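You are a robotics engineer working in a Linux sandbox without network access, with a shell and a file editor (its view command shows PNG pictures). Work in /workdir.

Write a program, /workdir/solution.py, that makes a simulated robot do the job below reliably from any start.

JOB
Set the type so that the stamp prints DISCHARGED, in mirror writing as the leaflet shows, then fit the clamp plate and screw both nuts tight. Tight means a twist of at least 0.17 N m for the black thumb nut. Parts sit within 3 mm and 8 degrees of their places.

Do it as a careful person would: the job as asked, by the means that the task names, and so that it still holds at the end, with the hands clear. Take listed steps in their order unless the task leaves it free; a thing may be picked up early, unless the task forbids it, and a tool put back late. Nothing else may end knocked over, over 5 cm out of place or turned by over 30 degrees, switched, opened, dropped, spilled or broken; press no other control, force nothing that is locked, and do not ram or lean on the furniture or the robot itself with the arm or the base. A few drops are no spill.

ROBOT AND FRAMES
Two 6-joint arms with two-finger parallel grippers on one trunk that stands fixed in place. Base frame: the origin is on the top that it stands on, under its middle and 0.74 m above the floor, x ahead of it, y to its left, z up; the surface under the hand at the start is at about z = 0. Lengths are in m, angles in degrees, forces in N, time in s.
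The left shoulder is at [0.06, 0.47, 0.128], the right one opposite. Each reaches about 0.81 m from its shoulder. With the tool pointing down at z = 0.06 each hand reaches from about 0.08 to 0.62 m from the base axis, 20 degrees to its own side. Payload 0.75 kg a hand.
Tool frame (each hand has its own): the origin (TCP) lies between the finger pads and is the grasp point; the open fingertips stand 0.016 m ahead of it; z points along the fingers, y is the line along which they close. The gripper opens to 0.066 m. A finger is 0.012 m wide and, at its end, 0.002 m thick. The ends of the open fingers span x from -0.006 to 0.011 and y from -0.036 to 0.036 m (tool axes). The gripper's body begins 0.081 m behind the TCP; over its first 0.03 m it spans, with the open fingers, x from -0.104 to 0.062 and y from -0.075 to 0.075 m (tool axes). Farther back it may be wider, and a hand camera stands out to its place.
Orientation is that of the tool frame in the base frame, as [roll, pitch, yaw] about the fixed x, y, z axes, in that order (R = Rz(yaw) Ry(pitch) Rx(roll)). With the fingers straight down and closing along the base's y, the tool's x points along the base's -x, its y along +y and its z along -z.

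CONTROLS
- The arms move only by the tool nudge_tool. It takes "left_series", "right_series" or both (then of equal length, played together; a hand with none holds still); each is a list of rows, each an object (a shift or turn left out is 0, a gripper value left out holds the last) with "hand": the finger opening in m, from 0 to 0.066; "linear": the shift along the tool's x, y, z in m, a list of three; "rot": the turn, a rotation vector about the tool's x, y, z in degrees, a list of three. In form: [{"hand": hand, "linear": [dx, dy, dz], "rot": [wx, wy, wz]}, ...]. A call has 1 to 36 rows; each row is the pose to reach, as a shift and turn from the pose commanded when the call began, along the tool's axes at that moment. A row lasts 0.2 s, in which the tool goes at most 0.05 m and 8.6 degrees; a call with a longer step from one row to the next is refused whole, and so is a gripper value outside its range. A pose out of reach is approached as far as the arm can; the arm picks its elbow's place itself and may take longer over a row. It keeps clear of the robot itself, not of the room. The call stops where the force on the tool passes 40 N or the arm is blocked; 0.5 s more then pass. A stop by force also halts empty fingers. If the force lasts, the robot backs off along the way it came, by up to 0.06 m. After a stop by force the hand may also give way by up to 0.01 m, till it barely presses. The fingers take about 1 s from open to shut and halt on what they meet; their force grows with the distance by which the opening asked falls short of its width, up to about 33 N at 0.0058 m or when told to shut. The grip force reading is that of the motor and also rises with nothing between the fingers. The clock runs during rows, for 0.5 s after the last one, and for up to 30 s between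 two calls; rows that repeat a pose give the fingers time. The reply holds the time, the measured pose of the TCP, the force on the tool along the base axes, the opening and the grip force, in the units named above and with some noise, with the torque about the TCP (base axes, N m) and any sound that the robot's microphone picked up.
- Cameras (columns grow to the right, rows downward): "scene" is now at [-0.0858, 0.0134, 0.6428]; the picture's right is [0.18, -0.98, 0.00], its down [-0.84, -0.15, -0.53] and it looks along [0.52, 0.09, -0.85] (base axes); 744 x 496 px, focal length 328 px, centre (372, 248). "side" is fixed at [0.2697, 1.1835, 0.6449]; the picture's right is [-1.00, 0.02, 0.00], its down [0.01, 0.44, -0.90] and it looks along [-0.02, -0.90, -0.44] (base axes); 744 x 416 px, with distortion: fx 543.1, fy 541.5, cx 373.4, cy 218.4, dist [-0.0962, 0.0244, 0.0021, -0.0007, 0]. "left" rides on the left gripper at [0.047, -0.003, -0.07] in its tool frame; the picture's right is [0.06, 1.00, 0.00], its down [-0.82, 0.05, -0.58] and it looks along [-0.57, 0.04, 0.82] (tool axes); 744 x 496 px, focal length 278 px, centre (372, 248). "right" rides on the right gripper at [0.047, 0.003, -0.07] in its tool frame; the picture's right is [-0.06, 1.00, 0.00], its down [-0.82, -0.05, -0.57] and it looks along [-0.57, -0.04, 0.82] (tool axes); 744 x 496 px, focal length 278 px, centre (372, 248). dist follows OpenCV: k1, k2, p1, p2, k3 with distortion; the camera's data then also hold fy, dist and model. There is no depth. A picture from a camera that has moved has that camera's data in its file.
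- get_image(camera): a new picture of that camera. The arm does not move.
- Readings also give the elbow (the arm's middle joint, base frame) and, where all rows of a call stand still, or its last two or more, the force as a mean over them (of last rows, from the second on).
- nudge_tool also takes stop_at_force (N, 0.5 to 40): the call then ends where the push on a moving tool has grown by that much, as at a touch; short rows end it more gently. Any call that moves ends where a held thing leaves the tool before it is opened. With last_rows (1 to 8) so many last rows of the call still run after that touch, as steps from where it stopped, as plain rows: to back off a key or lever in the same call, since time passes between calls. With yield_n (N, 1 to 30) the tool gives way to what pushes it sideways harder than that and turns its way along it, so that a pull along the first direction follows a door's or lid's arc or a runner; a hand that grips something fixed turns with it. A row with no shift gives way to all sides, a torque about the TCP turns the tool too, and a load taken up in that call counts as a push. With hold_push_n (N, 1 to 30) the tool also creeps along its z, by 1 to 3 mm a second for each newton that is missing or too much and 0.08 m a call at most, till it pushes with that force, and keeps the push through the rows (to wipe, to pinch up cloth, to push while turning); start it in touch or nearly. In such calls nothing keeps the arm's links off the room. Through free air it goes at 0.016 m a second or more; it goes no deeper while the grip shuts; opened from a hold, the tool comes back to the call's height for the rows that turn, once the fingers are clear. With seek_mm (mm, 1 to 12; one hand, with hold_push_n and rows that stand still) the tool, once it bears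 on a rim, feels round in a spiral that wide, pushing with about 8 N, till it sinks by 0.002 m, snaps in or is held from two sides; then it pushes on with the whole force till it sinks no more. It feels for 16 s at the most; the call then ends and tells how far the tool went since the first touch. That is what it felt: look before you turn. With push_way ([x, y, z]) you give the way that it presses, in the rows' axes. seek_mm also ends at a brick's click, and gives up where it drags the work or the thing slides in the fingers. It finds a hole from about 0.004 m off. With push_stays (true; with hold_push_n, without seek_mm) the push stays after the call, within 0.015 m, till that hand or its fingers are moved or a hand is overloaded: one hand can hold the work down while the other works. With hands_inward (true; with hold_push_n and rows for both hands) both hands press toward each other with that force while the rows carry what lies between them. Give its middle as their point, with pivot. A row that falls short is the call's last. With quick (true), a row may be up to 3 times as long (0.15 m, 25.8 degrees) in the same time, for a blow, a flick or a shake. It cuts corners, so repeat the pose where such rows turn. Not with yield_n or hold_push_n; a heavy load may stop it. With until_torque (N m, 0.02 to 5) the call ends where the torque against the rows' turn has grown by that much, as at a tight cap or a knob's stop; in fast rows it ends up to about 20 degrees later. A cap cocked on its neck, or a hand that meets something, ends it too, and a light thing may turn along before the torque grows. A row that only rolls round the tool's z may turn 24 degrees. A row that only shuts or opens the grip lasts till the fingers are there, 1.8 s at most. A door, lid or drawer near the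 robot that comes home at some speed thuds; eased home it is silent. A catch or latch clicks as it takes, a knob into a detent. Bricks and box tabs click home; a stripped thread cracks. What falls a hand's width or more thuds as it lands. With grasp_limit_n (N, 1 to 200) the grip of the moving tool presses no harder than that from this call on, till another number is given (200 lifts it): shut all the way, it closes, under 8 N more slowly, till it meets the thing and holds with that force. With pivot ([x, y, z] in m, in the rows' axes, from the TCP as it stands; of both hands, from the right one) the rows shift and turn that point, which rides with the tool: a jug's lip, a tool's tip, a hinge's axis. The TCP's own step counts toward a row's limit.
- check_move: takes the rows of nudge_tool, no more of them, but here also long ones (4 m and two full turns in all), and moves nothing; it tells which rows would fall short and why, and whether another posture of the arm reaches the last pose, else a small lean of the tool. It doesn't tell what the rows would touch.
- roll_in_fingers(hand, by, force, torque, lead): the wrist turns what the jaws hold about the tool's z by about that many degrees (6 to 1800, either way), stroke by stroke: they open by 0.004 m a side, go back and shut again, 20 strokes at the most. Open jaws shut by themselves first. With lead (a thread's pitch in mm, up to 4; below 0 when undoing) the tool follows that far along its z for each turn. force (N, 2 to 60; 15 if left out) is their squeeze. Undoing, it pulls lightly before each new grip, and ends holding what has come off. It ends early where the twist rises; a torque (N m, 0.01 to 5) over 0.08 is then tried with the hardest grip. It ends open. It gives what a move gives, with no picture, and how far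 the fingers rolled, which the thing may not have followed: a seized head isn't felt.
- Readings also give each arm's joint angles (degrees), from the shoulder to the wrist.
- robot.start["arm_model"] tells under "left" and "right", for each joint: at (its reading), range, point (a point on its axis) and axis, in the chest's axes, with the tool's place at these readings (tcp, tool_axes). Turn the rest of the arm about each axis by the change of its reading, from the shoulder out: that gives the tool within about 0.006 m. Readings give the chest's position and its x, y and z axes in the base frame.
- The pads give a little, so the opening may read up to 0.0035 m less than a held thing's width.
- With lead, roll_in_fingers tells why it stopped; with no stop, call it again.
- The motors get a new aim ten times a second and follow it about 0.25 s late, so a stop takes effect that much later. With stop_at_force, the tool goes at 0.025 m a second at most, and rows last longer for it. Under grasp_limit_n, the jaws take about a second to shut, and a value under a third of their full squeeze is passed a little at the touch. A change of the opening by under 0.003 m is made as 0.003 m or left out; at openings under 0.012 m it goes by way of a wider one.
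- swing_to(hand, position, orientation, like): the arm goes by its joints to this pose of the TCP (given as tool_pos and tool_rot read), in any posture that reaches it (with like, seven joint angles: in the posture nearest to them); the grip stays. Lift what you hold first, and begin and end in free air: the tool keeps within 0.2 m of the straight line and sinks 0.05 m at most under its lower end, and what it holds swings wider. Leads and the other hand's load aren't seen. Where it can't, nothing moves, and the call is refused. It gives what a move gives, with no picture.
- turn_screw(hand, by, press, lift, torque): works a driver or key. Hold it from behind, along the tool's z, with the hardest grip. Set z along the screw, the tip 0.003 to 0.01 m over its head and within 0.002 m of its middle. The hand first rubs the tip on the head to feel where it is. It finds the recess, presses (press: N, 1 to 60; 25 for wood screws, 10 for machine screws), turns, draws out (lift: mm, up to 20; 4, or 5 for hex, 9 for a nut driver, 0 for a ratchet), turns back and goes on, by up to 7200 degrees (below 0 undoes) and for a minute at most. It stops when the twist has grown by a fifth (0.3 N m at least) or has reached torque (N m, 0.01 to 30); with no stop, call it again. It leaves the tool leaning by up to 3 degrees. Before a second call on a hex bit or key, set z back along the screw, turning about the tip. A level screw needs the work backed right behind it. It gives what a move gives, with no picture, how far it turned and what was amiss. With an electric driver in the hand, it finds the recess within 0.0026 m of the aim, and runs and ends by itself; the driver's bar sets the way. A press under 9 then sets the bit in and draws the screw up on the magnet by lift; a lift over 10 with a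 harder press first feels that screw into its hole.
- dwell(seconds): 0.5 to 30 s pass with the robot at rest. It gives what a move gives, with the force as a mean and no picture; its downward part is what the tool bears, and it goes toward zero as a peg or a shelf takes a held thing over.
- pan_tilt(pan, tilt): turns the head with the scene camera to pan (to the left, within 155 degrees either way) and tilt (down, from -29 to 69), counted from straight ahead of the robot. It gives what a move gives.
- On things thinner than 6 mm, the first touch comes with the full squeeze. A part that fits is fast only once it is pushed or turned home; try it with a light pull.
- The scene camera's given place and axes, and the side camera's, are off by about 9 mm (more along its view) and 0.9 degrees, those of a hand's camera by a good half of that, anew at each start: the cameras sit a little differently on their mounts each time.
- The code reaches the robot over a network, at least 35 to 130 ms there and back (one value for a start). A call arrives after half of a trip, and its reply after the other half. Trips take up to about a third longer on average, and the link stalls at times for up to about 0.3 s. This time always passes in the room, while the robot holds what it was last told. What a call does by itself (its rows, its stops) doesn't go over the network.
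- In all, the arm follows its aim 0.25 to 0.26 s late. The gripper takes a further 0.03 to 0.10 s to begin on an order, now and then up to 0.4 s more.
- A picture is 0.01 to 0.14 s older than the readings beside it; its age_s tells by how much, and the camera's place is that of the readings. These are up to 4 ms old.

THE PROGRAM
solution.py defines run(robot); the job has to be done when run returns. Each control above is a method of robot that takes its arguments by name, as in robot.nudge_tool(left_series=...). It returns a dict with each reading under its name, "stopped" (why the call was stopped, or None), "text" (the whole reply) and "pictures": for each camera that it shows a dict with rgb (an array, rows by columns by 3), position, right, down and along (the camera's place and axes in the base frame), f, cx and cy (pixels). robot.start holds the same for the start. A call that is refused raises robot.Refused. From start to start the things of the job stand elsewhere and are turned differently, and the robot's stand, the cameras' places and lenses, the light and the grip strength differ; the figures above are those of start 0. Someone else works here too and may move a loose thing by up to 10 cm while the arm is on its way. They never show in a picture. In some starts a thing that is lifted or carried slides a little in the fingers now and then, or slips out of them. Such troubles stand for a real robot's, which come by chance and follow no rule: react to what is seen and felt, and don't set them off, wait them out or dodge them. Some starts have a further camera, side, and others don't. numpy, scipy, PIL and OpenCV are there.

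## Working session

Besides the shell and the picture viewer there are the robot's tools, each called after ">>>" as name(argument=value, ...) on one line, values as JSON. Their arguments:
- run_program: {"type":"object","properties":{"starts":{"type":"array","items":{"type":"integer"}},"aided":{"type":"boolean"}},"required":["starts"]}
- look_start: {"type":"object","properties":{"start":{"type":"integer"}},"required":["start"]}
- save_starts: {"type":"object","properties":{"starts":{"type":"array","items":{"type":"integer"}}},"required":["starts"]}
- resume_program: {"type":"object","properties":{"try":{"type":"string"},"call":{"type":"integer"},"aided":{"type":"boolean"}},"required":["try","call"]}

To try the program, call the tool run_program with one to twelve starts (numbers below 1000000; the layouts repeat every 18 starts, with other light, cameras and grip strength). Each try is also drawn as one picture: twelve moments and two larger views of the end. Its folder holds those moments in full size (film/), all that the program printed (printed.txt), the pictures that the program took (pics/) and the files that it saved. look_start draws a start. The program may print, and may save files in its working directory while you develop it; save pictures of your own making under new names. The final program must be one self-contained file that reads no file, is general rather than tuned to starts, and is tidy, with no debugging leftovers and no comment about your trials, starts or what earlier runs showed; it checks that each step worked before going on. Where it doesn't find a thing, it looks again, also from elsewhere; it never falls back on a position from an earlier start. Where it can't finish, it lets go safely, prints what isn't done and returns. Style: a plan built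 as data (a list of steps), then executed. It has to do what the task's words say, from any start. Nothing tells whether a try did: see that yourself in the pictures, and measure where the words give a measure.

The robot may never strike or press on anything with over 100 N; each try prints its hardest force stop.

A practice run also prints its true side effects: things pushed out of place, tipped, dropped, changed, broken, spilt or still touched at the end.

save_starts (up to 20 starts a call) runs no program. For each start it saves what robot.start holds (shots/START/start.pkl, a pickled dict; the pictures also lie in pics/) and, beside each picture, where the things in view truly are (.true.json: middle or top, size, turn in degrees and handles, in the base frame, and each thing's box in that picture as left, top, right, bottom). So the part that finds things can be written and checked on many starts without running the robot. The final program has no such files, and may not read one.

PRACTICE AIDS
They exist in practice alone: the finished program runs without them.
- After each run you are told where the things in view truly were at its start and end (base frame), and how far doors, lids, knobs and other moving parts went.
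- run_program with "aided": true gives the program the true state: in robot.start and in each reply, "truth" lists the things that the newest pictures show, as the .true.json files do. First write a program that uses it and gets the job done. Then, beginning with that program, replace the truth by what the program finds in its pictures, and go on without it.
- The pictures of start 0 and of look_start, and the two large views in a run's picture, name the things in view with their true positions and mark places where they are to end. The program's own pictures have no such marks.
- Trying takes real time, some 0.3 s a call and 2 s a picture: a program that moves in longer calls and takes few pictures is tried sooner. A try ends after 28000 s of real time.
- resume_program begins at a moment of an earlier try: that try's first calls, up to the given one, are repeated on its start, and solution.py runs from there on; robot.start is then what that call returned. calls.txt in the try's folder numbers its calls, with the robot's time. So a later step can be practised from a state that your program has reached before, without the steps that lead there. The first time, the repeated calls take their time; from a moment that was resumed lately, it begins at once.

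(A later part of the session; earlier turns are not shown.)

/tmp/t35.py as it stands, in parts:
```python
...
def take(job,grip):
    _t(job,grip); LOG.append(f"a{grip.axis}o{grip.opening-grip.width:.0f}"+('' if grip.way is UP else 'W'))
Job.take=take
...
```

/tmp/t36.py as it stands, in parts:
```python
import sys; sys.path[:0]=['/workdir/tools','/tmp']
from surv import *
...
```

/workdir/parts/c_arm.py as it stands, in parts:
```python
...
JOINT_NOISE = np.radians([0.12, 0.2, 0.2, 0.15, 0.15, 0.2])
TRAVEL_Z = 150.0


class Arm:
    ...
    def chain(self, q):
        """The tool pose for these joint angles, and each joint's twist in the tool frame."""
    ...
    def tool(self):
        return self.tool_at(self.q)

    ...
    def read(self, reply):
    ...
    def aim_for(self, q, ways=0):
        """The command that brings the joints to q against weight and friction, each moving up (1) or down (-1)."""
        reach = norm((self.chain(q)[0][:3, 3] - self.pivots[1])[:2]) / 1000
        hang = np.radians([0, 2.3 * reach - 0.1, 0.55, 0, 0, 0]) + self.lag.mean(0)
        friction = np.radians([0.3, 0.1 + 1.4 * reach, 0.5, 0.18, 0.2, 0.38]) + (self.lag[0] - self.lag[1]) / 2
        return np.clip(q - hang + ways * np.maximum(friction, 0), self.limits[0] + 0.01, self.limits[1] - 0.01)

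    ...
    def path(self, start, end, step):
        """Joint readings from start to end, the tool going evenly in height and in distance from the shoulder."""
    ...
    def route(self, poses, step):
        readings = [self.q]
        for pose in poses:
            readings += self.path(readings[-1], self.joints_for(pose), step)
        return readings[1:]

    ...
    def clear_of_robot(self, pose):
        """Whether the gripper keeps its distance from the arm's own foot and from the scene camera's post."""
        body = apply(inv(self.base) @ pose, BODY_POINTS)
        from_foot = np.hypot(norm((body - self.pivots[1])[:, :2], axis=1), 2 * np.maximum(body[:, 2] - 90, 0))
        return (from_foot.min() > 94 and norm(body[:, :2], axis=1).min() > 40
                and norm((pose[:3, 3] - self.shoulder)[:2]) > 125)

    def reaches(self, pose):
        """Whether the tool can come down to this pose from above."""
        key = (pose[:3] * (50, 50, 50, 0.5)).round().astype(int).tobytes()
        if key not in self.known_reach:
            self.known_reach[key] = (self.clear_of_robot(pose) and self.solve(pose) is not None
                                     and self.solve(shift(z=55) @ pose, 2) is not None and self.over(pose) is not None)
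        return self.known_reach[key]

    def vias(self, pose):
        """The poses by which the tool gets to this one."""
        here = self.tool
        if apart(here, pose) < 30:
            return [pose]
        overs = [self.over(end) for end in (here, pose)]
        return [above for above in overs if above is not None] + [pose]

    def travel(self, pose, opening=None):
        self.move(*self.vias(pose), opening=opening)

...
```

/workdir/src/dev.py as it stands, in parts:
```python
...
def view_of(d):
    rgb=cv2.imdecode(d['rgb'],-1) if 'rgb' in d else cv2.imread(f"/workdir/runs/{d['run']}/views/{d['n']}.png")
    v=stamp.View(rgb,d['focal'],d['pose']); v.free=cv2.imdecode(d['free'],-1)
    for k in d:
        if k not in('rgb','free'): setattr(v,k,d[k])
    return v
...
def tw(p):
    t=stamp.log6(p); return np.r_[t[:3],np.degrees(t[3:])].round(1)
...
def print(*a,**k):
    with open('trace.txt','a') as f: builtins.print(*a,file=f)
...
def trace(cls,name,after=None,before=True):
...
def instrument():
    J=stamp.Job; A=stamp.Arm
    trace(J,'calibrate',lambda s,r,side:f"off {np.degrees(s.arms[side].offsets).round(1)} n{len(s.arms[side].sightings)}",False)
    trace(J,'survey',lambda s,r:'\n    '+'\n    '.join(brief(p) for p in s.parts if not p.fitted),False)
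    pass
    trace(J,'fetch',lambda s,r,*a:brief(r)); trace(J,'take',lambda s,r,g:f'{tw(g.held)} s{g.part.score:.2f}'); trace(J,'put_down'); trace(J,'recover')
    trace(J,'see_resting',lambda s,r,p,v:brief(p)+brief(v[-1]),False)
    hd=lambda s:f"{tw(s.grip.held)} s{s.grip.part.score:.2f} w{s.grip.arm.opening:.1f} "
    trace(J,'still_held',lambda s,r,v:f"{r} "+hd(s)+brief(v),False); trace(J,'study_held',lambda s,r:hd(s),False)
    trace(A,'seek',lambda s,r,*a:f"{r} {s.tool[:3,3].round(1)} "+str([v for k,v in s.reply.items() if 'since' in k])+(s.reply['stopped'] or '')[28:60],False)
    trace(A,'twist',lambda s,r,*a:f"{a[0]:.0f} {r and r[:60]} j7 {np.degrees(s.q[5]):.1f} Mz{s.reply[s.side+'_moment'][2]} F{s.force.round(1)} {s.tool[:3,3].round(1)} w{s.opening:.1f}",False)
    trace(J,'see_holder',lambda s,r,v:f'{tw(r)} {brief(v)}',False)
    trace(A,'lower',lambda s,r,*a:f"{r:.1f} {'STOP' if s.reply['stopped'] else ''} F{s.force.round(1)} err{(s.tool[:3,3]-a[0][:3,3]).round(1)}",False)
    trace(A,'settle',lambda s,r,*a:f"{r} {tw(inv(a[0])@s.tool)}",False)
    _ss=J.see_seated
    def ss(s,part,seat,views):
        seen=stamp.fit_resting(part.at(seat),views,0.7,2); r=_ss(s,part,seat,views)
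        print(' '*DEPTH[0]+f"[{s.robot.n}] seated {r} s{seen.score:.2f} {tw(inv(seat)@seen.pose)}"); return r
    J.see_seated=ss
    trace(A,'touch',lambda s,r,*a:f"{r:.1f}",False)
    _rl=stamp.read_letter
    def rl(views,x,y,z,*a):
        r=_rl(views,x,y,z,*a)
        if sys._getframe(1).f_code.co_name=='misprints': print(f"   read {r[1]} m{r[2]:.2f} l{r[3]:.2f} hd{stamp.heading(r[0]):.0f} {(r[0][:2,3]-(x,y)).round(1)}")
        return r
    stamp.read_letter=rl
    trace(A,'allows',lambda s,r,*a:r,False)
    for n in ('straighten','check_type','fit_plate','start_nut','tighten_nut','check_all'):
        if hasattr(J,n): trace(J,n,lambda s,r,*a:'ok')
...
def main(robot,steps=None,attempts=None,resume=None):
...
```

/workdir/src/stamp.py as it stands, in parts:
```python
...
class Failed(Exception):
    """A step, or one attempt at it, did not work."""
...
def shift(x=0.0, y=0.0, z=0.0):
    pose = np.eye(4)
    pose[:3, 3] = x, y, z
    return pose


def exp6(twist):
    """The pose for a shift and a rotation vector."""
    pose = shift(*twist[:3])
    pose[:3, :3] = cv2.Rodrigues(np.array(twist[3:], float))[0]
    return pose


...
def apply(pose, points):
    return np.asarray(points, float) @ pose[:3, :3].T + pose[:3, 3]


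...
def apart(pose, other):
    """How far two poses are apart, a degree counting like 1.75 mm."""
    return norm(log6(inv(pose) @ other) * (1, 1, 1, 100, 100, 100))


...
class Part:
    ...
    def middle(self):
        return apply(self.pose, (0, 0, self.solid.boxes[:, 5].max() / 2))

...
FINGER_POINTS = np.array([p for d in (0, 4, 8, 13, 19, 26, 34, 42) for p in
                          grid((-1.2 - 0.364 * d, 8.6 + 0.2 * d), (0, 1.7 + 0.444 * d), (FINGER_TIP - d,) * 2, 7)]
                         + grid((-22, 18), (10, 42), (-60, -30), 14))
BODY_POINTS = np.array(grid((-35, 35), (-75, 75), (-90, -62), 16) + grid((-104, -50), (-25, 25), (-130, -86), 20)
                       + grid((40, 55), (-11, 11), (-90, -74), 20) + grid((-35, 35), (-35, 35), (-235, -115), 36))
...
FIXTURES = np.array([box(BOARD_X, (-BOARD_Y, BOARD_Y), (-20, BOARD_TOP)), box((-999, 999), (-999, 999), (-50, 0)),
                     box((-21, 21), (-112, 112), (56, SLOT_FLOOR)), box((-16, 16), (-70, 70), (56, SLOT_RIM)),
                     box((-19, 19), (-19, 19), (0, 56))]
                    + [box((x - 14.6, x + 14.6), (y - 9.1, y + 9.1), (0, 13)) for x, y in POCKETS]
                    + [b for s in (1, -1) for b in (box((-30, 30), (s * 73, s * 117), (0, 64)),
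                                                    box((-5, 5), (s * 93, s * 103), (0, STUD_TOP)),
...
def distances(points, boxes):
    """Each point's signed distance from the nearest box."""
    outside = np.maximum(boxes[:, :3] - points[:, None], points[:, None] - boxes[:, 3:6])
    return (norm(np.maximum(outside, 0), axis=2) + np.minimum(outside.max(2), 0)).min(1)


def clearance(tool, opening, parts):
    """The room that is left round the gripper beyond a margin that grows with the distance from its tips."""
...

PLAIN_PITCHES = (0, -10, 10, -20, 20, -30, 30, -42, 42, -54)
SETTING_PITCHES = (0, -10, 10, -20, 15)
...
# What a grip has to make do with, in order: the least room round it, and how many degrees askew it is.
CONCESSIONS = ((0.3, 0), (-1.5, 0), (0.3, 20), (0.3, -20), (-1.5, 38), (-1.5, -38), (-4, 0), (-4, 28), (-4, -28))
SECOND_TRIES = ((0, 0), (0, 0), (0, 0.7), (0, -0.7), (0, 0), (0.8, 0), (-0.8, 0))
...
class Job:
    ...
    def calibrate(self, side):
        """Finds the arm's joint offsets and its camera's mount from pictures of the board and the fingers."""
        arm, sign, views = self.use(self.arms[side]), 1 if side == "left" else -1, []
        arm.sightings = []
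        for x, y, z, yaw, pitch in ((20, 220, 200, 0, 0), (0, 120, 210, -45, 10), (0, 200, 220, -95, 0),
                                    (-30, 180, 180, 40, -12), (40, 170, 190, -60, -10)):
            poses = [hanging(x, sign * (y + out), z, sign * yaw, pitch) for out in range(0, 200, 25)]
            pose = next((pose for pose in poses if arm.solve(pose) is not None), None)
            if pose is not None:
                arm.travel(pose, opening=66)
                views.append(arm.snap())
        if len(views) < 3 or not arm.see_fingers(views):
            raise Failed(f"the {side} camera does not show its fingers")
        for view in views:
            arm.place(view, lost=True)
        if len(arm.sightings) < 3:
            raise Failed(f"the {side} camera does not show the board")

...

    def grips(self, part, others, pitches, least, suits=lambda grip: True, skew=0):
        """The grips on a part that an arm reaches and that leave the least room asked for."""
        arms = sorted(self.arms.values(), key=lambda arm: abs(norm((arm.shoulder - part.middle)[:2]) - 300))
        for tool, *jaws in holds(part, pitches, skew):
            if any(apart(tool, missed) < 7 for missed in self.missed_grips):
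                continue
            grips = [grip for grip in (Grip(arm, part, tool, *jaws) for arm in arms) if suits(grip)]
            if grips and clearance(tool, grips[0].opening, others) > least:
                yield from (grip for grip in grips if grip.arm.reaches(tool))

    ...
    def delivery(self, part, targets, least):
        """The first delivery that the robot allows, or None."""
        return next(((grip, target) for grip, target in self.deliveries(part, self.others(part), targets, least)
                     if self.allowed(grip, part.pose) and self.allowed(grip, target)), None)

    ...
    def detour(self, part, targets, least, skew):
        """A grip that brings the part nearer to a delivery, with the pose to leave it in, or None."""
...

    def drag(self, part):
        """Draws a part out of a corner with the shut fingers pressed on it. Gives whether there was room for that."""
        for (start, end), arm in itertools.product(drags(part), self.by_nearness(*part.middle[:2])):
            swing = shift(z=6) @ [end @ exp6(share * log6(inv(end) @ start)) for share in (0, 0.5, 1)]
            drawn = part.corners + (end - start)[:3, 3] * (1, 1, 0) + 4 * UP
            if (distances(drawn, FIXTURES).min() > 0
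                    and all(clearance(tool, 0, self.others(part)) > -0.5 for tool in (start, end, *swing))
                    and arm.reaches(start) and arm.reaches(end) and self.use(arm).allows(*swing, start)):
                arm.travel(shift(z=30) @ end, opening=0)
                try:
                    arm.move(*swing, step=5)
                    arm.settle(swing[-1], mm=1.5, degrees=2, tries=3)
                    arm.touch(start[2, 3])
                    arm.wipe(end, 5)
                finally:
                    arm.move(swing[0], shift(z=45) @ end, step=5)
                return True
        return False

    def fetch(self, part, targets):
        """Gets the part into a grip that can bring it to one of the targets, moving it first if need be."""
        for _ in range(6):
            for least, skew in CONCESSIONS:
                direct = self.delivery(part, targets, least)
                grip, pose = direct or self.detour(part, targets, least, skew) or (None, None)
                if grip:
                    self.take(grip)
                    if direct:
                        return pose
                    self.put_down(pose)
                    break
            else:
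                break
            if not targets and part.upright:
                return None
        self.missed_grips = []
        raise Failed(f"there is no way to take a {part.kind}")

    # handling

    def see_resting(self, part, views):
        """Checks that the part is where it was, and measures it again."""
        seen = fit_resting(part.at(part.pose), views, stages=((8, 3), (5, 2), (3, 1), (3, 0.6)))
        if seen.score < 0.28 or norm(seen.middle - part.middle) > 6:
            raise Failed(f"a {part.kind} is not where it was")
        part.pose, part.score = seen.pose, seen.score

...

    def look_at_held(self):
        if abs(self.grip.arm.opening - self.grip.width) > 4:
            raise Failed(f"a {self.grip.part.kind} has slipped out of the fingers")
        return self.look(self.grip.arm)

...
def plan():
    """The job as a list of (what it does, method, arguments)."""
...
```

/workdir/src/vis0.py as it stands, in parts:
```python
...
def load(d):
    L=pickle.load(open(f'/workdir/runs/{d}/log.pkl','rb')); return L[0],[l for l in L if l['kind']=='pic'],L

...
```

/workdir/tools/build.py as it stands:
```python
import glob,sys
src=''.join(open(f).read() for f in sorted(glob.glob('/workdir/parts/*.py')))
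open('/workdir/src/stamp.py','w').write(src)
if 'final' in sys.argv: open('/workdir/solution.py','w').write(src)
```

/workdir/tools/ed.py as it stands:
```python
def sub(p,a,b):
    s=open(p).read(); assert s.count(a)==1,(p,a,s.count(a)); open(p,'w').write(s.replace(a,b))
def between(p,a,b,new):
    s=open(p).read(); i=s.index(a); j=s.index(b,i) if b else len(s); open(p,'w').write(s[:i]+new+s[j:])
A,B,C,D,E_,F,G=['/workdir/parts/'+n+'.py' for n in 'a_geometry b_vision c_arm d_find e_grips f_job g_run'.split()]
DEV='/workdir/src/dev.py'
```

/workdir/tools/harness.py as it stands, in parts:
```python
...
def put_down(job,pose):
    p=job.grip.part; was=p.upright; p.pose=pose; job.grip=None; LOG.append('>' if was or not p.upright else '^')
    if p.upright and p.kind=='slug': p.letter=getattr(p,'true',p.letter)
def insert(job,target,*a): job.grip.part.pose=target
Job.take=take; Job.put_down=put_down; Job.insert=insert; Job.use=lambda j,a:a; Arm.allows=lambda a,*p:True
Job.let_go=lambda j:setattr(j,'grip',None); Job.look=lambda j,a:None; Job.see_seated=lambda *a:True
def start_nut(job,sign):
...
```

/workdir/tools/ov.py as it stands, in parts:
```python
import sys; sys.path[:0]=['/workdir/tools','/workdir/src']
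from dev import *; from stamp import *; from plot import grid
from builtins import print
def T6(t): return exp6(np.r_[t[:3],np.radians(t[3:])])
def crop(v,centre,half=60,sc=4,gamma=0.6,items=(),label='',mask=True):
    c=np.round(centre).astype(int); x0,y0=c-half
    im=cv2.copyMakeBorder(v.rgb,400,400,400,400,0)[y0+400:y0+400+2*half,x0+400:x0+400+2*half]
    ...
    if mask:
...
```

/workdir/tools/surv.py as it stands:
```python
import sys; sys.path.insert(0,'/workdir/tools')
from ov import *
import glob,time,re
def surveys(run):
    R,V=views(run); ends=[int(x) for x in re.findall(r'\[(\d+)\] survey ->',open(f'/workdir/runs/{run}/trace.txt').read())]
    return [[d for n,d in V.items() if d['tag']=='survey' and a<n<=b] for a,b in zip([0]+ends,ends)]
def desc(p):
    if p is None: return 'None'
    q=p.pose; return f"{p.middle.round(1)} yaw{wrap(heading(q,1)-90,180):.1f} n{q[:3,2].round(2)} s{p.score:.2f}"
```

```bash
cd /workdir && cat > /tmp/e4.py <<'E'
import sys; sys.path.insert(0,'/workdir/tools')
from ed import *
between(C,"        return (from_foot.min() > 94","    def reaches(",'''        from_post = norm(body[:, :2] + body[:, 2:] * (POST_SLANT, 0), axis=1)
        return from_foot.min() > 94 and from_post.min() > 40 and norm((pose[:3, 3] - self.shoulder)[:2]) > 125

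''')
sub(C,"TRAVEL_Z = 150.0\n","TRAVEL_Z = 150.0\nPOST_SLANT = 0.15\n")
sub(F,"CONCESSIONS = ((0.3, 0), (-1.5, 0), (0.3, 20), (0.3, -20), (-1.5, 38), (-1.5, -38), (-4, 0), (-4, 28), (-4, -28))",
"CONCESSIONS = ((0.3, 0), (-1.5, 0), (0.3, 20), (0.3, -20))\nLAST_RESORTS = ((-1.5, 38), (-1.5, -38), (-4, 0), (-4, 28), (-4, -28))")
between(F,"    def fetch(","    # handling",'''    def next_move(self, part, targets, concessions):
        """A grip, the pose to bring the part to and whether that is one of the targets, or None."""
        for least, skew in concessions:
            direct = self.delivery(part, targets, least)
            move = direct or self.detour(part, targets, least, skew)
            if move:
                return *move, direct is not None
        return None

    def fetch(self, part, targets):
        """Gets the part into a grip that can bring it to one of the targets, moving it first if need be."""
        for _ in range(6):
            move = self.next_move(part, targets, CONCESSIONS)
            misses = sum(norm(missed[:3, 3] - part.middle) < 25 for missed in self.missed_grips)
            cornered = part.kind != "plate" and part.middle[2] < 35 and (misses or not move)
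            if cornered and misses % 2 == 0 and self.drag(part):
                raise Failed(f"a {part.kind} had to be drawn out of a corner")
            move = move or self.next_move(part, targets, LAST_RESORTS)
            if not move:
                break
            grip, pose, direct = move
            self.take(grip)
            if direct:
                return pose
            self.put_down(pose)
            if not targets and part.upright:
                return None
        self.missed_grips = []
        raise Failed(f"there is no way to take a {part.kind}")

''')
s=open(F).read(); i=s.index("    def drag("); j=s.index("    def next_move("); drag=s[i:j]; s=s[:i]+s[j:]
drag=drag.replace("                arm.travel(","                self.missed_grips.append(start)\n                arm.travel(")
drag=drag.replace("if (distances(drawn, FIXTURES).min() > 0\n","if (distances(drawn, FIXTURES).min() > 0 and not self.missed(start)\n")
s=s.replace("    def look_at_held(",drag+"    def look_at_held("); open(F,'w').write(s)
sub(F,"""            if any(apart(tool, missed) < 7 for missed in self.missed_grips):
                continue
""","")
sub(F,"if grips and clearance(tool","if grips and not self.missed(tool) and clearance(tool")
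sub(F,"    def grips(self",'''    def missed(self, tool):
        return any(apart(tool, missed) < 7 for missed in self.missed_grips)

    def grips(self''')
sub(DEV,"    trace(A,'allows'","    trace(J,'drag',lambda s,r,*a:r); trace(A,'wipe',lambda s,r,*a:f\"{tw(inv(a[0])@s.tool)} {s.tool[:3,3].round(1)}\",False)\n    trace(A,'allows'")
E
python /tmp/e4.py && python tools/build.py
sed -i "s/+('' if grip.way is UP else 'W')//" /tmp/t35.py
export OMP_NUM_THREADS=1; (python /tmp/t36.py 0 > /tmp/o0 2>&1 &  python /tmp/t36.py 1 > /tmp/o1 2>&1; wait); cat /tmp/o0 /tmp/o1 | grep -v "True\|^  "
sed -i 's/^Job.let_go=/_drag=Job.drag\nif __name__=="__main__": Job.drag=lambda j,p:LOG.append("DRAG")\nJob.let_go=/' tools/harness.py
(python tools/harness.py 1 0 1 2 3 4 5 6 7 8 > /tmp/o0 2>&1 &  python tools/harness.py 1 9 10 11 12 13 14 15 16 17 > /tmp/o1 2>&1; wait); cat /tmp/o0 /tmp/o1; grep -n "== \[" runs/040_start302/trace.txt | tail -9; grep "== \[" runs/040_start297/trace.txt | tail -12
```

```text
0 [285.  25.] [-8. 50. 16.] False [] 1s
27 [185.  25.] [-14. -29.  16.] False [] 1s
 0 [285.  25.] D:r0/27 I:l0/1n>l46/1^l0/27 S:r0/27 C:l0/18 H:l0/15 A:r0/27 R:l0/27 G:l10/2 E:l0/27 D:r15/6 P:l0/4 n:r0/1R n:l10/0>l0/2L  | 16 picks 2s
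 1 [235. -25.] D:r0/20 I:l0/1>l46/1^l33/1^r0/6 S:r0/8 C:l0/27 H:l10/0 A:r0/1>r33/1^r0/25 R:l0/27 G:r0/2>l20/2 E:l0/27 D:r0/27 P:r0/4 n:r0/0R n:l0/2L  | 19 picks 1s
 2 [185.  25.] D:r0/23 I:l0/10 S:r0/27 C:l0/27 H:l20/1 A:r0/27 R:l0/27 G:r10/2>l0/2 E:l0/27 D:r10/24 P:l0/4 n:r0/2R n:l0/2L  | 14 picks 1s
 3 [235. -25.] D:r0/26 I:l10/26 S:r0/27 C:l0/27 H:l0/20 A:r0/8>r0/27 R:l0/17 G:r10/6 E:l0/27 D:r0/27 P:r0/4 n:r0/2R n:l0/2L  | 14 picks 1s
 4 [335.  75.] D:r10/27 I:l0/27 S:l33/1^r33/1^r52/1^r10/26 C:l0/27 H:l0/10 A:r0/27>l0/5 R:l0/27 G:r0/10>l0/5 E:l0/27 D:r0/27>l0/5 P:l0/4 n:r0/0R n:r30/1n>l0/2L  | 20 picks 3s
 5 [185. -25.] D:r0/16 I:l10/23 S:r0/10 C:l0/27 H:l0/5 A:r33/1^r0/27 R:l0/27 G:r20/1>r10/4 E:l0/27 D:r0/27 P:r0/4 n:r0/2R n:l0/2L  | 15 picks 1s
 6 [235. -25.] D:r0/27 I:l10/15 S:r0/27 C:l0/10 H:r20/0n A:r0/18 R:l10/1>l33/1^l0/25 G:r10/4>r10/4 E:l0/27 D:r0/1 P:r0/4 n:r0/1R n:l0/2L  | 16 picks 2s
 7 [185.  25.] D:r0/26 I:l0/27 S:r0/27 C:l0/27 H:l0/8>l0/6 A:r0/27 R:l0/27 G:r0/10>l0/2 E:l0/15 D:r0/1>r33/1^r10/22 P:l0/4 n:r0/2R n:l0/2L  | 17 picks 1s
 8 [235. -25.] D:r0/27 I:l0/1>l46/0^l10/20 S:r0/7 C:l33/1^l0/27 H:l0/13 A:r0/22 R:l0/27 G:r0/10 E:l0/27 D:r10/-1>r52/1^r0/19 P:r0/4 n:r0/2R n:l0/2L  | 18 picks 2s
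 9 [185.  25.] D:r0/21 I:l0/27 S:r0/24 C:l0/18 H:l0/10 A:r0/27 R:l0/27 G:r15/0 E:l0/24 D:r10/25 P:l0/4 n:r0/2R n:l0/2L  | 13 picks 1s
10 [185.  25.] D:r0/23 I:l0/27 S:r0/23 C:l0/13 H:l0/1>l0/6 A:r0/1>r33/1^r0/25 R:l0/27 G:r0/0n E:l0/27 D:r10/15 P:l0/4 n:r0/2R n:l10/3>l0/2L  | 17 picks 2s
11 [185. -25.] D:r0/25 I:l10/26 S:r0/27 C:l0/27 H:l0/7 A:r0/27 R:l0/27 G:r15/1 E:l54/-1n>l46/1^l0/27 D:r33/1^r0/27 P:r0/4 n:r0/2R n:l0/2L  | 16 picks 1s
12 [235. -25.] D:r0/6 I:l10/17 S:r0/27 C:l0/10 H:r0/3>r10/6 A:r33/1^r0/26 R:l0/27 G:r0/8 E:l0/27 D:r0/27 P:r0/4 n:l0/2>r0/2R n:l0/2L  | 16 picks 2s
13 [185.  25.] D:r0/11 I:l0/11 S:l33/1^r33/1^r0/22 C:l0/27 H:l0/22 A:r0/27 R:l0/27 G:r0/14 E:l10/23>l0/27 D:r10/25 P:l0/4 n:r0/2R n:l0/2L  | 16 picks 1s
14 [235. -25.] D:r0/17 I:l10/26 S:r33/1^r0/25 C:l0/14 H:r0/2>r10/4 A:r0/10 R:l0/27 G:r0/4 E:l0/27 D:r0/27 P:r0/4 n:r0/2R n:l0/0L  | 15 picks 1s
15 [235. -25.] D:r0/20 I:l10/16 S:r0/27 C:l0/27 H:l0/10 A:r0/18 R:l0/27 G:r0/5 E:l33/1^l0/27 D:r0/27 P:r0/4 n:r0/1R n:l0/2L  | 14 picks 1s
16 [185.  25.] D:r0/12 I:l0/27 S:r0/27 C:l33/1^l0/27 H:l0/6 A:r10/16 R:l0/19 G:l10/2 E:l0/27 D:r10/15 P:l0/4 n:r0/0R n:l0/2L  | 14 picks 1s
17 [235. -25.] D:r0/19 I:l10/21 S:r0/9 C:l0/27 H:l10/2 A:r10/1 R:l0/27 G:r10/8 E:l33/1^l0/27 D:r0/27 P:r0/4 n:r0/2R n:l0/2L  | 14 picks 1s
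105:== [195] set letter 3, S t=347
154:== [282] set letter 3, S t=507
171:== [313] set letter 3, S t=577
187:== [344] set letter 3, S t=646
204:== [375] set letter 3, S t=714
221:== [406] set letter 3, S t=785
237:== [437] set letter 3, S t=855
254:== [468] set letter 3, S t=926
271:== [499] set letter 3, S t=996
== [522] set letter 7, R t=904
== [592] set letter 7, R t=1046
== [639] set letter 7, R t=1139
== [696] set letter 8, G t=1242
== [748] set letter 8, G t=1333
== [779] set letter 8, G t=1401
== [822] set letter 8, G t=1499
== [868] set letter 8, G t=1596
== [911] set letter 8, G t=1692
== [954] set letter 8, G t=1790
== [997] set letter 8, G t=1884
== [1035] set letter 8, G t=1977
```

```bash
cd /workdir && sed -i 's/-42, 42, -54)$/-42, 42)/' parts/f_job.py && grep -n "^PLAIN_PITCHES" parts/f_job.py && python tools/build.py && OMP_NUM_THREADS=1 python tools/harness.py 1 11; cat src/wrapper.py; cat > solution.py <<'E'
import sys; sys.path.insert(0,'/workdir/src')
import stamp,dev
def run(robot):
    dev.main(robot,stamp.plan()[6:7],5,('040_start302',282))
E
```

```text
5:PLAIN_PITCHES = (0, -10, 10, -20, 20, -30, 30, -42, 42)
11 [185. -25.] D:r0/25 I:l10/26 S:r0/27 C:l0/27 H:l0/7 A:r0/27 R:l0/27 G:r15/1 E:l10/1n>l46/1^l0/27 D:r33/1^r0/27 P:r0/4 n:r0/2R n:l0/2L  | 16 picks 1s
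import sys; sys.path.insert(0,'/workdir/src')
import dev,stamp
def run(robot): dev.main(robot,stamp.plan(),5)
```

>>> resume_program(try="040_start302", call=282)

```text
start 302: the program ran to its end; ended at 762 s after 130 calls; force stops 0; side effects: none; picture: runs/041_start302/film.png
truly, at the start (base frame, m): letter d slug middle [0.36, -0.31, 0.025], turned 77.0 degrees; letter i slug middle [0.238, 0.233, 0.025], turned -2.0 degrees; letter s slug middle [0.336, -0.384, 0.006], turned 155.0 degrees; letter c slug middle [0.181, 0.242, 0.025], turned 40.0 degrees; letter h slug middle [0.296, -0.074, 0.025], turned 75.0 degrees; letter a slug middle [0.272, -0.294, 0.025], turned 83.0 degrees; letter r slug middle [0.337, 0.286, 0.025], turned -102.0 degrees; letter g slug middle [0.19, -0.18, 0.025], turned -179.0 degrees; letter e slug middle [0.24, 0.301, 0.025], turned 26.0 degrees; letter d slug middle [0.308, -0.318, 0.025], turned -128.0 degrees; brass clamp plate middle [0.345, -0.025, 0.021], turned -90.0 degrees; black thumb nut middle [0.287, 0.083, 0.016], turned 149.0 degrees; black thumb nut middle [0.357, -0.176, 0.016], turned -73.0 degrees; stamp holder middle [0.235, -0.025, 0.053], turned -90.0 degrees; letter n slug middle [0.28, -0.205, 0.025], turned -90.0 degrees; stamp board middle [0.255, -0.025, 0.032], turned -90.0 degrees
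truly, at the end (base frame, m): letter d slug middle [0.235, -0.085, 0.087], turned -90.0 degrees; letter i slug middle [0.235, -0.072, 0.087], turned -89.0 degrees; letter s slug middle [0.235, -0.058, 0.087], turned 90.0 degrees; letter c slug middle [0.181, 0.242, 0.025], turned 40.0 degrees; letter h slug middle [0.15, -0.068, 0.025], turned 30.0 degrees; letter a slug middle [0.272, -0.294, 0.025], turned 83.0 degrees; letter r slug middle [0.337, 0.286, 0.025], turned -102.0 degrees; letter g slug middle [0.19, -0.18, 0.025], turned -179.0 degrees; letter e slug middle [0.24, 0.301, 0.025], turned 26.0 degrees; letter d slug middle [0.308, -0.318, 0.025], turned -128.0 degrees; brass clamp plate middle [0.345, -0.024, 0.021], turned -90.0 degrees; black thumb nut middle [0.287, 0.083, 0.016], turned 149.0 degrees; black thumb nut middle [0.357, -0.176, 0.016], turned -73.0 degrees; stamp holder middle [0.235, -0.025, 0.053], turned -90.0 degrees; stamp board middle [0.255, -0.025, 0.032], turned -90.0 degrees; letter n slug middle [0.28, -0.205, 0.025], turned -90.0 degrees
set letter 3, S: a slug had to be drawn out of a corner
```

```bash
cd /workdir && grep -v "allows\|still_held\|see_resting\|<nut\|<plate\|<slug [A-Z] .*s[0-9.]*>$" runs/041_start302/trace.txt | cut -c1-170 | head -40; python - <<'E'
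import sys; sys.path[:0]=['/workdir/tools','/tmp']
from surv import *
S=surveys('041_start302'); 
ims=[view_of(d).rgb for s in S for d in s[-2:]]
print(len(S),[[round(d['score'],2) for d in s[-2:]] for s in S])
cv2.imwrite('/tmp/m.png',np.vstack([np.hstack(ims[i:i+2]) for i in range(0,len(ims),2)])[:,:,::-1])
E
```

```text
== [282] set letter 3, S t=507
[282] fetch <slug None [ 25.8 -32.6  15.7] hd-159 ln90 s0.57> []
 [282] drag <slug None [ 25.8 -32.6  15.7] hd-159 ln90 s0.57>
  [287] settle -> True [-0.6 -0.3 -1.   0.4 -0.4 -0.2]
   [288] lower -> 2.8  F[ 0.6 -0.5  5.8] err[-0.3 -0.5  2.8]
  [288] touch -> 0.8
  [290] wipe -> [ 3.2  2.9 -0.2 -0.3 -0.1 -0.3] [ 73.1 -29.7  37.5]
 [291] drag -> True
!! set letter 3, S: a slug had to be drawn out of a corner
[291] recover 
 [331] survey -> 
    <slug None [ 60.9 -28.7  15.1] hd-160 ln90 s0.74>
== [331] set letter 3, S t=608
[331] fetch <slug None [ 60.9 -28.7  15.1] hd-160 ln90 s0.74> []
 [334] take <grip right ax2 op40.0 <slug None [ 60.9 -28.7  15.1] hd-160 ln90 s0.74> held [  2.4 -15.   12.3 -90.   -7.7  -7.7]>
  [339] settle -> True [ 0.2 -0.4  1.4 -0.   0.2  0.2]
  [340] lower -> -0.8  F[0.4 0.  1.2] err[ 0.5 -0.2 -0.8]
  [340] settle -> True [-0.5 -0.4  0.7  0.1  0.   0.2]
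 [343] take -> [  3.  -14.8  11.7 -89.7  -8.1  -8. ] s0.65
 [343] put_down P[-72.9  37.   15.5]h-60l90
   [349] lower -> 2.1  F[-0.5 -0.1 10.3] err[0.2 0.3 2.1]
  [349] touch -> 0.1
 [357] take <grip left ax0 op26.0 <slug None [-85.2  29.4  15.6] hd-60 ln90 s0.77> held [ 16.7   0.   22.7 -92.8 -92.8  50.4]>
  [362] settle -> True [ 0.6  0.1  1.6  0.2 -0.   0. ]
  [363] lower -> -0.9  F[0.1 0.2 1.3] err[ 0.2  0.3 -0.9]
  [363] settle -> True [-0.2 -0.1  0.9  0.1  0.1  0.3]
 [366] take -> [ 17.8  -0.   22.3 -92.8 -92.8  50.4] s0.60
 [366] put_down P[-85.  90.  10.]h60l0
   [373] lower -> 2.4  F[0.5 1.9 5.1] err[ 0.5 -1.1  2.4]
   [374] lower -> 3.9  F[-0.5  2.   7.1] err[ 0.6 -1.6  3.9]
  [374] touch -> 0.4
[381] fetch -> None cpu3
[381] fetch <slug S [-83.7  87.2  24. ] hd60 ln0 s0.60> [P[  0.  -33.7  72. ]h0l0 P[  0.  -33.7  72. ]h180l0]
 [384] take <grip right ax0 op26.0 <slug S [-83.7  87.2  24. ] hd60 ln0 s0.60> held [  0.2   0.   33.2 127.2 127.2   0.2]>
  [394] settle -> True [ 0.2 -0.2 -0.  -0.4  0.5 -0.3]
  [395] lower -> -0.7  F[0.2 1.  1. ] err[ 0.5 -0.3 -0.7]
  [395] settle -> True [-0.6  0.   0.7 -0.3  0.1  0. ]
 [398] take -> [  1.1  -0.   31.  127.2 127.2   0.1] s0.48
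[398] fetch -> P[  0.  -33.7  72. ]h0l0
[403] see_holder -> [-0.4  0.2 -0.3 -0.1 -0.  -0. ] <view n403 s0.71>
1 [[np.float64(0.61), np.float64(0.59)]]
```

View /tmp/m.png

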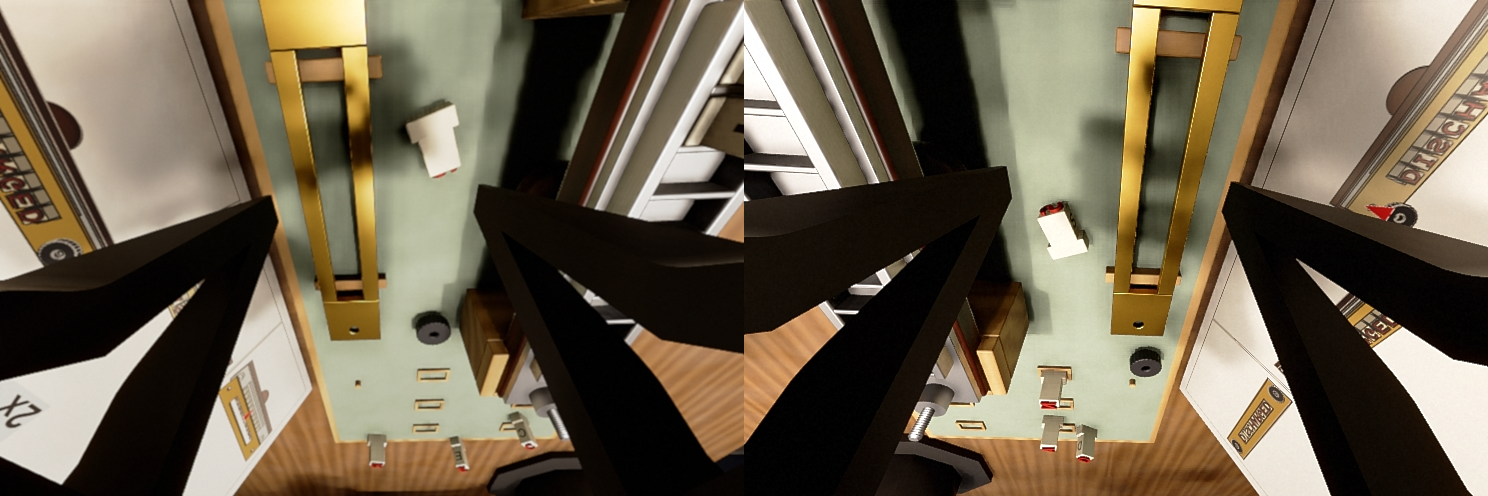

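```bash
cd /workdir; cat > solution.py <<'E'
import sys; sys.path.insert(0,'/workdir/src')
import stamp,dev
def run(robot):
    dev.main(robot,stamp.plan()[11:12],6,('040_start297',779))
E
```

```text
(no output)
```

>>> resume_program(try="040_start297", call=779)

```text
start 297: the program ran to its end; ended at 1892 s after 275 calls; force stops 0; side effects: none; picture: runs/042_start297/film.png
truly, at the start (base frame, m): letter d slug middle [0.274, -0.197, 0.025], turned -101.0 degrees; letter i slug middle [0.107, 0.289, 0.025], turned 129.0 degrees; letter s slug middle [0.188, -0.242, 0.025], turned -45.0 degrees; letter c slug middle [0.308, 0.354, 0.025], turned 2.0 degrees; letter h slug middle [0.255, 0.111, 0.025], turned -170.0 degrees; letter a slug middle [0.166, -0.199, 0.025], turned 60.0 degrees; letter r slug middle [0.284, 0.306, 0.025], turned 19.0 degrees; letter g slug middle [0.141, -0.06, 0.025], turned -172.0 degrees; letter e slug middle [0.19, 0.273, 0.025], turned 47.0 degrees; letter d slug middle [0.274, -0.237, 0.025], turned 0.0 degrees; brass clamp plate middle [0.295, 0.025, 0.021], turned -90.0 degrees; black thumb nut middle [0.232, 0.242, 0.016], turned 161.0 degrees; black thumb nut middle [0.312, -0.119, 0.016], turned -24.0 degrees; stamp leaflet middle [0.445, 0.025, 0.133], turned -90.0 degrees; letter n slug middle [0.23, -0.155, 0.025], turned -90.0 degrees; stamp holder middle [0.185, 0.025, 0.053], turned -90.0 degrees
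truly, at the end (base frame, m): letter d slug middle [0.274, -0.197, 0.025], turned -101.0 degrees; letter i slug middle [0.185, -0.022, 0.087], turned 90.0 degrees; letter s slug middle [0.185, -0.008, 0.087], turned -90.0 degrees; letter c slug middle [0.185, 0.005, 0.087], turned -90.0 degrees; letter h slug middle [0.185, 0.019, 0.087], turned 90.0 degrees; letter a slug middle [0.185, 0.032, 0.087], turned -90.0 degrees; letter r slug middle [0.185, 0.045, 0.087], turned -90.0 degrees; letter g slug middle [0.014, 0.056, 0.006], turned -21.0 degrees; letter e slug middle [0.19, 0.273, 0.025], turned 47.0 degrees; letter d slug middle [0.185, -0.035, 0.087], turned -90.0 degrees; brass clamp plate middle [0.295, 0.025, 0.021], turned -90.0 degrees; black thumb nut middle [0.232, 0.242, 0.016], turned 161.0 degrees; black thumb nut middle [0.312, -0.119, 0.016], turned -24.0 degrees; letter n slug middle [0.23, -0.155, 0.025], turned -90.0 degrees; letter t slug middle [0.13, 0.205, 0.025], turned -90.0 degrees
set letter 8, G: something is in the left hand's way
set letter 8, G: row 1 steps farther than a row can; nothing moved
set letter 8, G: something is in the left hand's way
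set letter 8, G: the left arm did not get through: None
set letter 8, G: there is no way to take a slug
set letter 8, G: something is in the left hand's way
Not done: set letter 8, G
```

```bash
cd /workdir && grep -v "still_held\|<nut\|<plate\|<slug [A-Z] .*s[0-9.]*>$\|survey\|==" runs/042_start297/trace.txt | cut -c1-150 | uniq -f1 -c | head -60; python - <<'E'
import sys; sys.path[:0]=['/workdir/tools','/tmp']
from surv import *
R=load('042_start297')
for n,name,kw,r in R['log'][:16]:
    t=r.get('text','')
    if name!='get_image': print(n,name[:5],r.get('left_tool_pos'),r.get('left_tool_rot'),r.get('left_gripper_width'),[l[-110:] for l in t.split('\n') if 'reach' in l or 'short' in l])
E
```

```text
      1 [779] fetch <slug None [-172.2   31.5    5.8] hd69 ln90 s0.54> []
      2  [781] allows -> True
      1  [782] take <grip left ax2 op40.0 <slug None [-172.2   31.5    5.8] hd69 ln90 s0.54> held [   1.8   15.    12.3   20.4  116.1 -117. ]>
      1   [786] see_resting -> <slug None [-171.9   33.1    5.9] hd70 ln90 s0.44><view n786 s0.61>
      1   [788] see_resting -> <slug None [-171.7   33.4    6. ] hd69 ln90 s0.46><view n788 s0.50>
      1 !! set letter 8, G: something is in the left hand's way
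      1 [790] recover 
      2   [823] allows -> True
      1     <slug None [-172.2   31.4    6. ] hd69 ln90 s0.56>
      1 [829] fetch <slug None [-172.2   31.4    6. ] hd69 ln90 s0.56> []
      2  [830] allows -> True
      1  [831] take <grip left ax2 op40.0 <slug None [-172.2   31.4    6. ] hd69 ln90 s0.56> held [   1.1   15.    12.3   29.3  110.4 -111. ]>
      1 !! set letter 8, G: row 1 steps farther than a row can; nothing moved
      1 [832] recover 
      2   [864] allows -> True
      1     <slug None [-172.4   31.3    5.6] hd69 ln90 s0.72>
      1 [870] fetch <slug None [-172.4   31.3    5.6] hd69 ln90 s0.72> []
     12  [871] allows -> False
      1  [886] drag <slug None [-172.4   31.3    5.6] hd69 ln90 s0.72>
      4   [887] allows -> False
      1   [893] allows -> True
      1 !! set letter 8, G: something is in the left hand's way
      1 [899] recover 
      1 !! set letter 8, G: the left arm did not get through: None
      1 [903] recover 
      2   [936] allows -> True
      1     <slug None [-172.3   31.3    5.8] hd69 ln90 s0.56>
      1 [942] fetch <slug None [-172.3   31.3    5.8] hd69 ln90 s0.56> []
     46  [943] allows -> False
      1 !! set letter 8, G: there is no way to take a slug
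      1 [1000] recover 
      2   [1032] allows -> True
      1     <slug None [-172.4   31.3    5.5] hd69 ln90 s0.72>
      1 [1038] fetch <slug None [-172.4   31.3    5.5] hd69 ln90 s0.72> []
      2  [1039] allows -> False
      2  [1041] allows -> True
      1  [1042] take <grip left ax2 op40.0 <slug None [-172.4   31.3    5.5] hd69 ln90 s0.72> held [   1.1   15.    12.3   29.4  110.4 -110.8]>
      1   [1046] see_resting -> <slug None [-172.7   31.     5.5] hd69 ln90 s0.77><view n1046 s0.54>
      1   [1048] see_resting -> <slug None [-172.8   31.1    5.5] hd69 ln90 s0.75><view n1048 s0.55>
      1 !! set letter 8, G: something is in the left hand's way
      1 !! Not done: set letter 8, G
      1 cpu 132 rss 490
780 nudge [0.2986, 0.4687, 0.2804] [-180.0, -0.1, 179.5] 0.0658 []
781 check None None None ['every row is in reach']
782 check None None None ['every row is in reach']
783 nudge [0.1451, 0.1058, 0.1783] [-172.4, -14.9, -124.5] 0.0398 []
784 nudge [0.0173, 0.0623, 0.0747] [177.7, -20.5, -106.6] 0.0398 []
785 swing [0.0175, 0.0627, 0.0726] [177.7, -20.5, -106.6] 0.0398 []
787 nudge [0.018, 0.0623, 0.0604] [177.7, -20.5, -106.1] 0.0398 ["ed as far as the arm can: row 1 (row 1: the arm would meet the robot's body; short by 0.003 m and 0.0 degrees)"]
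789 nudge [0.0178, 0.0637, 0.058] [177.7, -20.5, -106.3] 0.0398 []
790 nudge [0.0159, 0.0653, 0.0545] [177.1, -20.2, -106.7] 0.0398 []
791 nudge [0.0159, 0.0657, 0.0537] [177.1, -20.2, -106.7] 0.0499 []
792 nudge [0.0145, 0.0672, 0.1149] [176.8, -20.0, -107.1] 0.0499 []
793 nudge [0.3044, 0.2894, 0.1642] [-172.1, 4.9, 170.0] 0.0658 []
794 nudge [0.2831, 0.5046, 0.163] [-179.3, 2.0, 107.4] 0.0658 []
```

```bash
cd /workdir && python - <<'E'
import sys; sys.path[:0]=['/workdir/tools','/tmp']
from surv import *
import pickle
R=load('042_start297')
for n,name,kw,r in R['log']:
    t=r.get('text','')
    if name!='get_image' and (822<n<835 or 892<n<905): print(n,name[:5],r.get('left_tool_pos'),r.get('left_joint angles'),r.get('left_wrist_force'),[l[-70:] for l in t.split('\n') if 'reach' in l or 'short' in l])
job=pickle.load(open('/workdir/runs/042_start297/state_829.pkl','rb')); a=job.arms['left']
part=[p for p in job.parts if p.kind=='slug' and not p.letter][0]
tool=part.pose@inv(exp6(np.r_[1.1,15,12.3,np.radians([29.3,110.4,-111])]))
rd=a.route(a.vias(shift(z=55)@tool),25)
rows=a.rows([a.aim_for(q) for q in rd]); print(np.degrees(a.q).round(1),np.degrees(a.aim).round(1),np.degrees(rd[0]).round(1),[round(norm(r['rot']),1) for r in rows[:3]])
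E
```

```text
823 check None None None ['every row is in reach']
824 nudge [0.3031, 0.4665, 0.293] [0.6, -20.1, 0.0, 98.0, 0.2, 102.9, -0.6] [1.3, -0.4, -0.2] []
826 nudge [0.3031, 0.4664, 0.293] [0.6, -20.1, 0.0, 98.0, 0.2, 102.9, -0.6] [-0.8, 0.0, 0.4] []
827 check None None None ['every row is in reach']
828 nudge [0.0999, 0.0506, 0.1034] [83.5, 15.8, 0.0, 93.1, 2.4, 71.5, 25.5] [0.2, -0.6, 1.7] []
830 check None None None ['every row is in reach']
831 check None None None ['every row is in reach']
833 nudge [0.0999, 0.0507, 0.1029] [83.5, 15.8, 0.0, 93.2, 2.4, 71.4, 25.5] [0.1, -0.9, 1.0] []
834 nudge [0.0983, 0.0508, 0.16] [83.5, 13.6, 0.0, 85.2, 2.7, 82.3, 25.3] [-1.2, 0.4, -0.9] []
893 check None None None ['every row is in reach']
894 nudge [0.1483, 0.142, 0.1947] [72.8, -8.0, 0.0, 105.8, 3.7, 75.1, 132.0] [0.4, -0.2, 0.9] []
895 nudge [0.0274, 0.1076, 0.0715] [92.9, 2.8, 0.0, 118.8, 5.4, 48.7, 168.5] [-1.2, -1.4, 0.6] []
896 nudge [0.0176, 0.0744, 0.0454] [93.8, 7.7, 0.0, 119.7, 8.1, 35.3, 166.6] [0.9, 2.3, 0.3] ["the arm would meet the robot's body; short by 0.004 m and 1.0 degrees)"]
897 nudge [0.0169, 0.0754, 0.0446] [94.0, 7.8, 0.0, 119.6, 7.7, 35.7, 167.1] [0.8, 2.0, 1.0] []
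898 nudge [0.0157, 0.0762, 0.0433] [93.9, 7.8, 0.0, 119.9, 8.6, 35.3, 166.3] [0.7, -0.9, 0.6] []
899 nudge [0.0271, 0.1138, 0.0878] [93.5, 1.3, 0.0, 116.8, 4.0, 54.3, 169.9] [-0.1, -0.7, -1.5] []
900 nudge [0.0276, 0.1131, 0.0886] [93.5, 1.1, 0.0, 116.8, 3.8, 54.1, 169.9] [0.7, -1.1, -1.8] []
901 nudge [0.0273, 0.1168, 0.1487] [93.3, -2.4, 0.0, 108.5, 3.7, 68.4, 170.1] [0.2, -0.3, -0.9] []
902 nudge [0.2749, 0.297, 0.1719] [37.9, -15.2, 0.0, 117.0, 1.4, 77.3, 20.4] [2.1, -1.4, 0.4] []
903 nudge [0.2794, 0.4771, 0.1783] [-2.3, -25.8, 0.0, 124.6, 0.4, 81.2, -89.6] [0.6, 0.8, -0.3] []
904 nudge [0.2794, 0.4771, 0.1783] [-2.3, -25.8, 0.0, 124.6, 0.4, 81.2, -89.6] [0.0, -0.9, -0.5] []
[83.5 15.8 93.2  2.3 71.5 25.5] [83.6 16.8 95.3  2.3 67.9 25.7] [83.5 14.4 90.4  2.3 75.6 25.6] [np.float64(0.8), np.float64(1.0), np.float64(4.3)]
```

```bash
cd /workdir && cat > /tmp/t38.py <<'E'
import sys; sys.path[:0]=['/workdir/tools','/tmp']
from surv import *
import pickle
out=[]
for run in sorted(glob.glob('/workdir/runs/0[34]*/rec.pkl')):
    run=run.split('/')[-2]
    st=glob.glob(f'/workdir/runs/{run}/state_*.pkl')
    if not st: continue
    R=load(run); job=pickle.load(open(st[0],'rb')); L={n:r for n,_,_,r in R['log']}
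    for n,side,tag,q0,aim0,aim,q,k,r,lag in R['plays']:
        a=job.arms[side]; T=a.chain(q)[0]
        if norm(T[:2,3])>200: continue
        a.lag=np.zeros((2,6)); dev=(a.chain(a.aim_for(q))[0]-a.chain(aim)[0])[:3,3]
        f=FINGER_POINTS+(0,L[n][side+'_gripper_width']*500,0)
        def near(P):
            p=apply(T,P); r=norm(p[:,:2],axis=1); return int(r.min()),int(p[r.argmin(),2])
        out.append((run[:3]+run[-3:],n,int(norm(dev)),near(np.vstack([f,f*(1,-1,1)])),near(BODY_POINTS)))
seen=set()
for o in sorted(out,key=lambda o:min(o[3][0],o[4][0])):
    key=(o[0],o[2]>11,o[3][0]//4,o[3][1]//10,o[4][0]//6)
    if min(o[3][0],o[4][0])<(90 if o[2]>11 else 62) and key not in seen: seen.add(key); print(*o)
E
OMP_NUM_THREADS=1 python /tmp/t38.py | column -c 200
```

```text
bash: column: command not found
Traceback (most recent call last):
  File "/tmp/t38.py", line 21, in <module>
    if min(o[3][0],o[4][0])<(90 if o[2]>11 else 62) and key not in seen: seen.add(key); print(*o)
                                                                                        ~~~~~^^^^
BrokenPipeError: [Errno 32] Broken pipe
```

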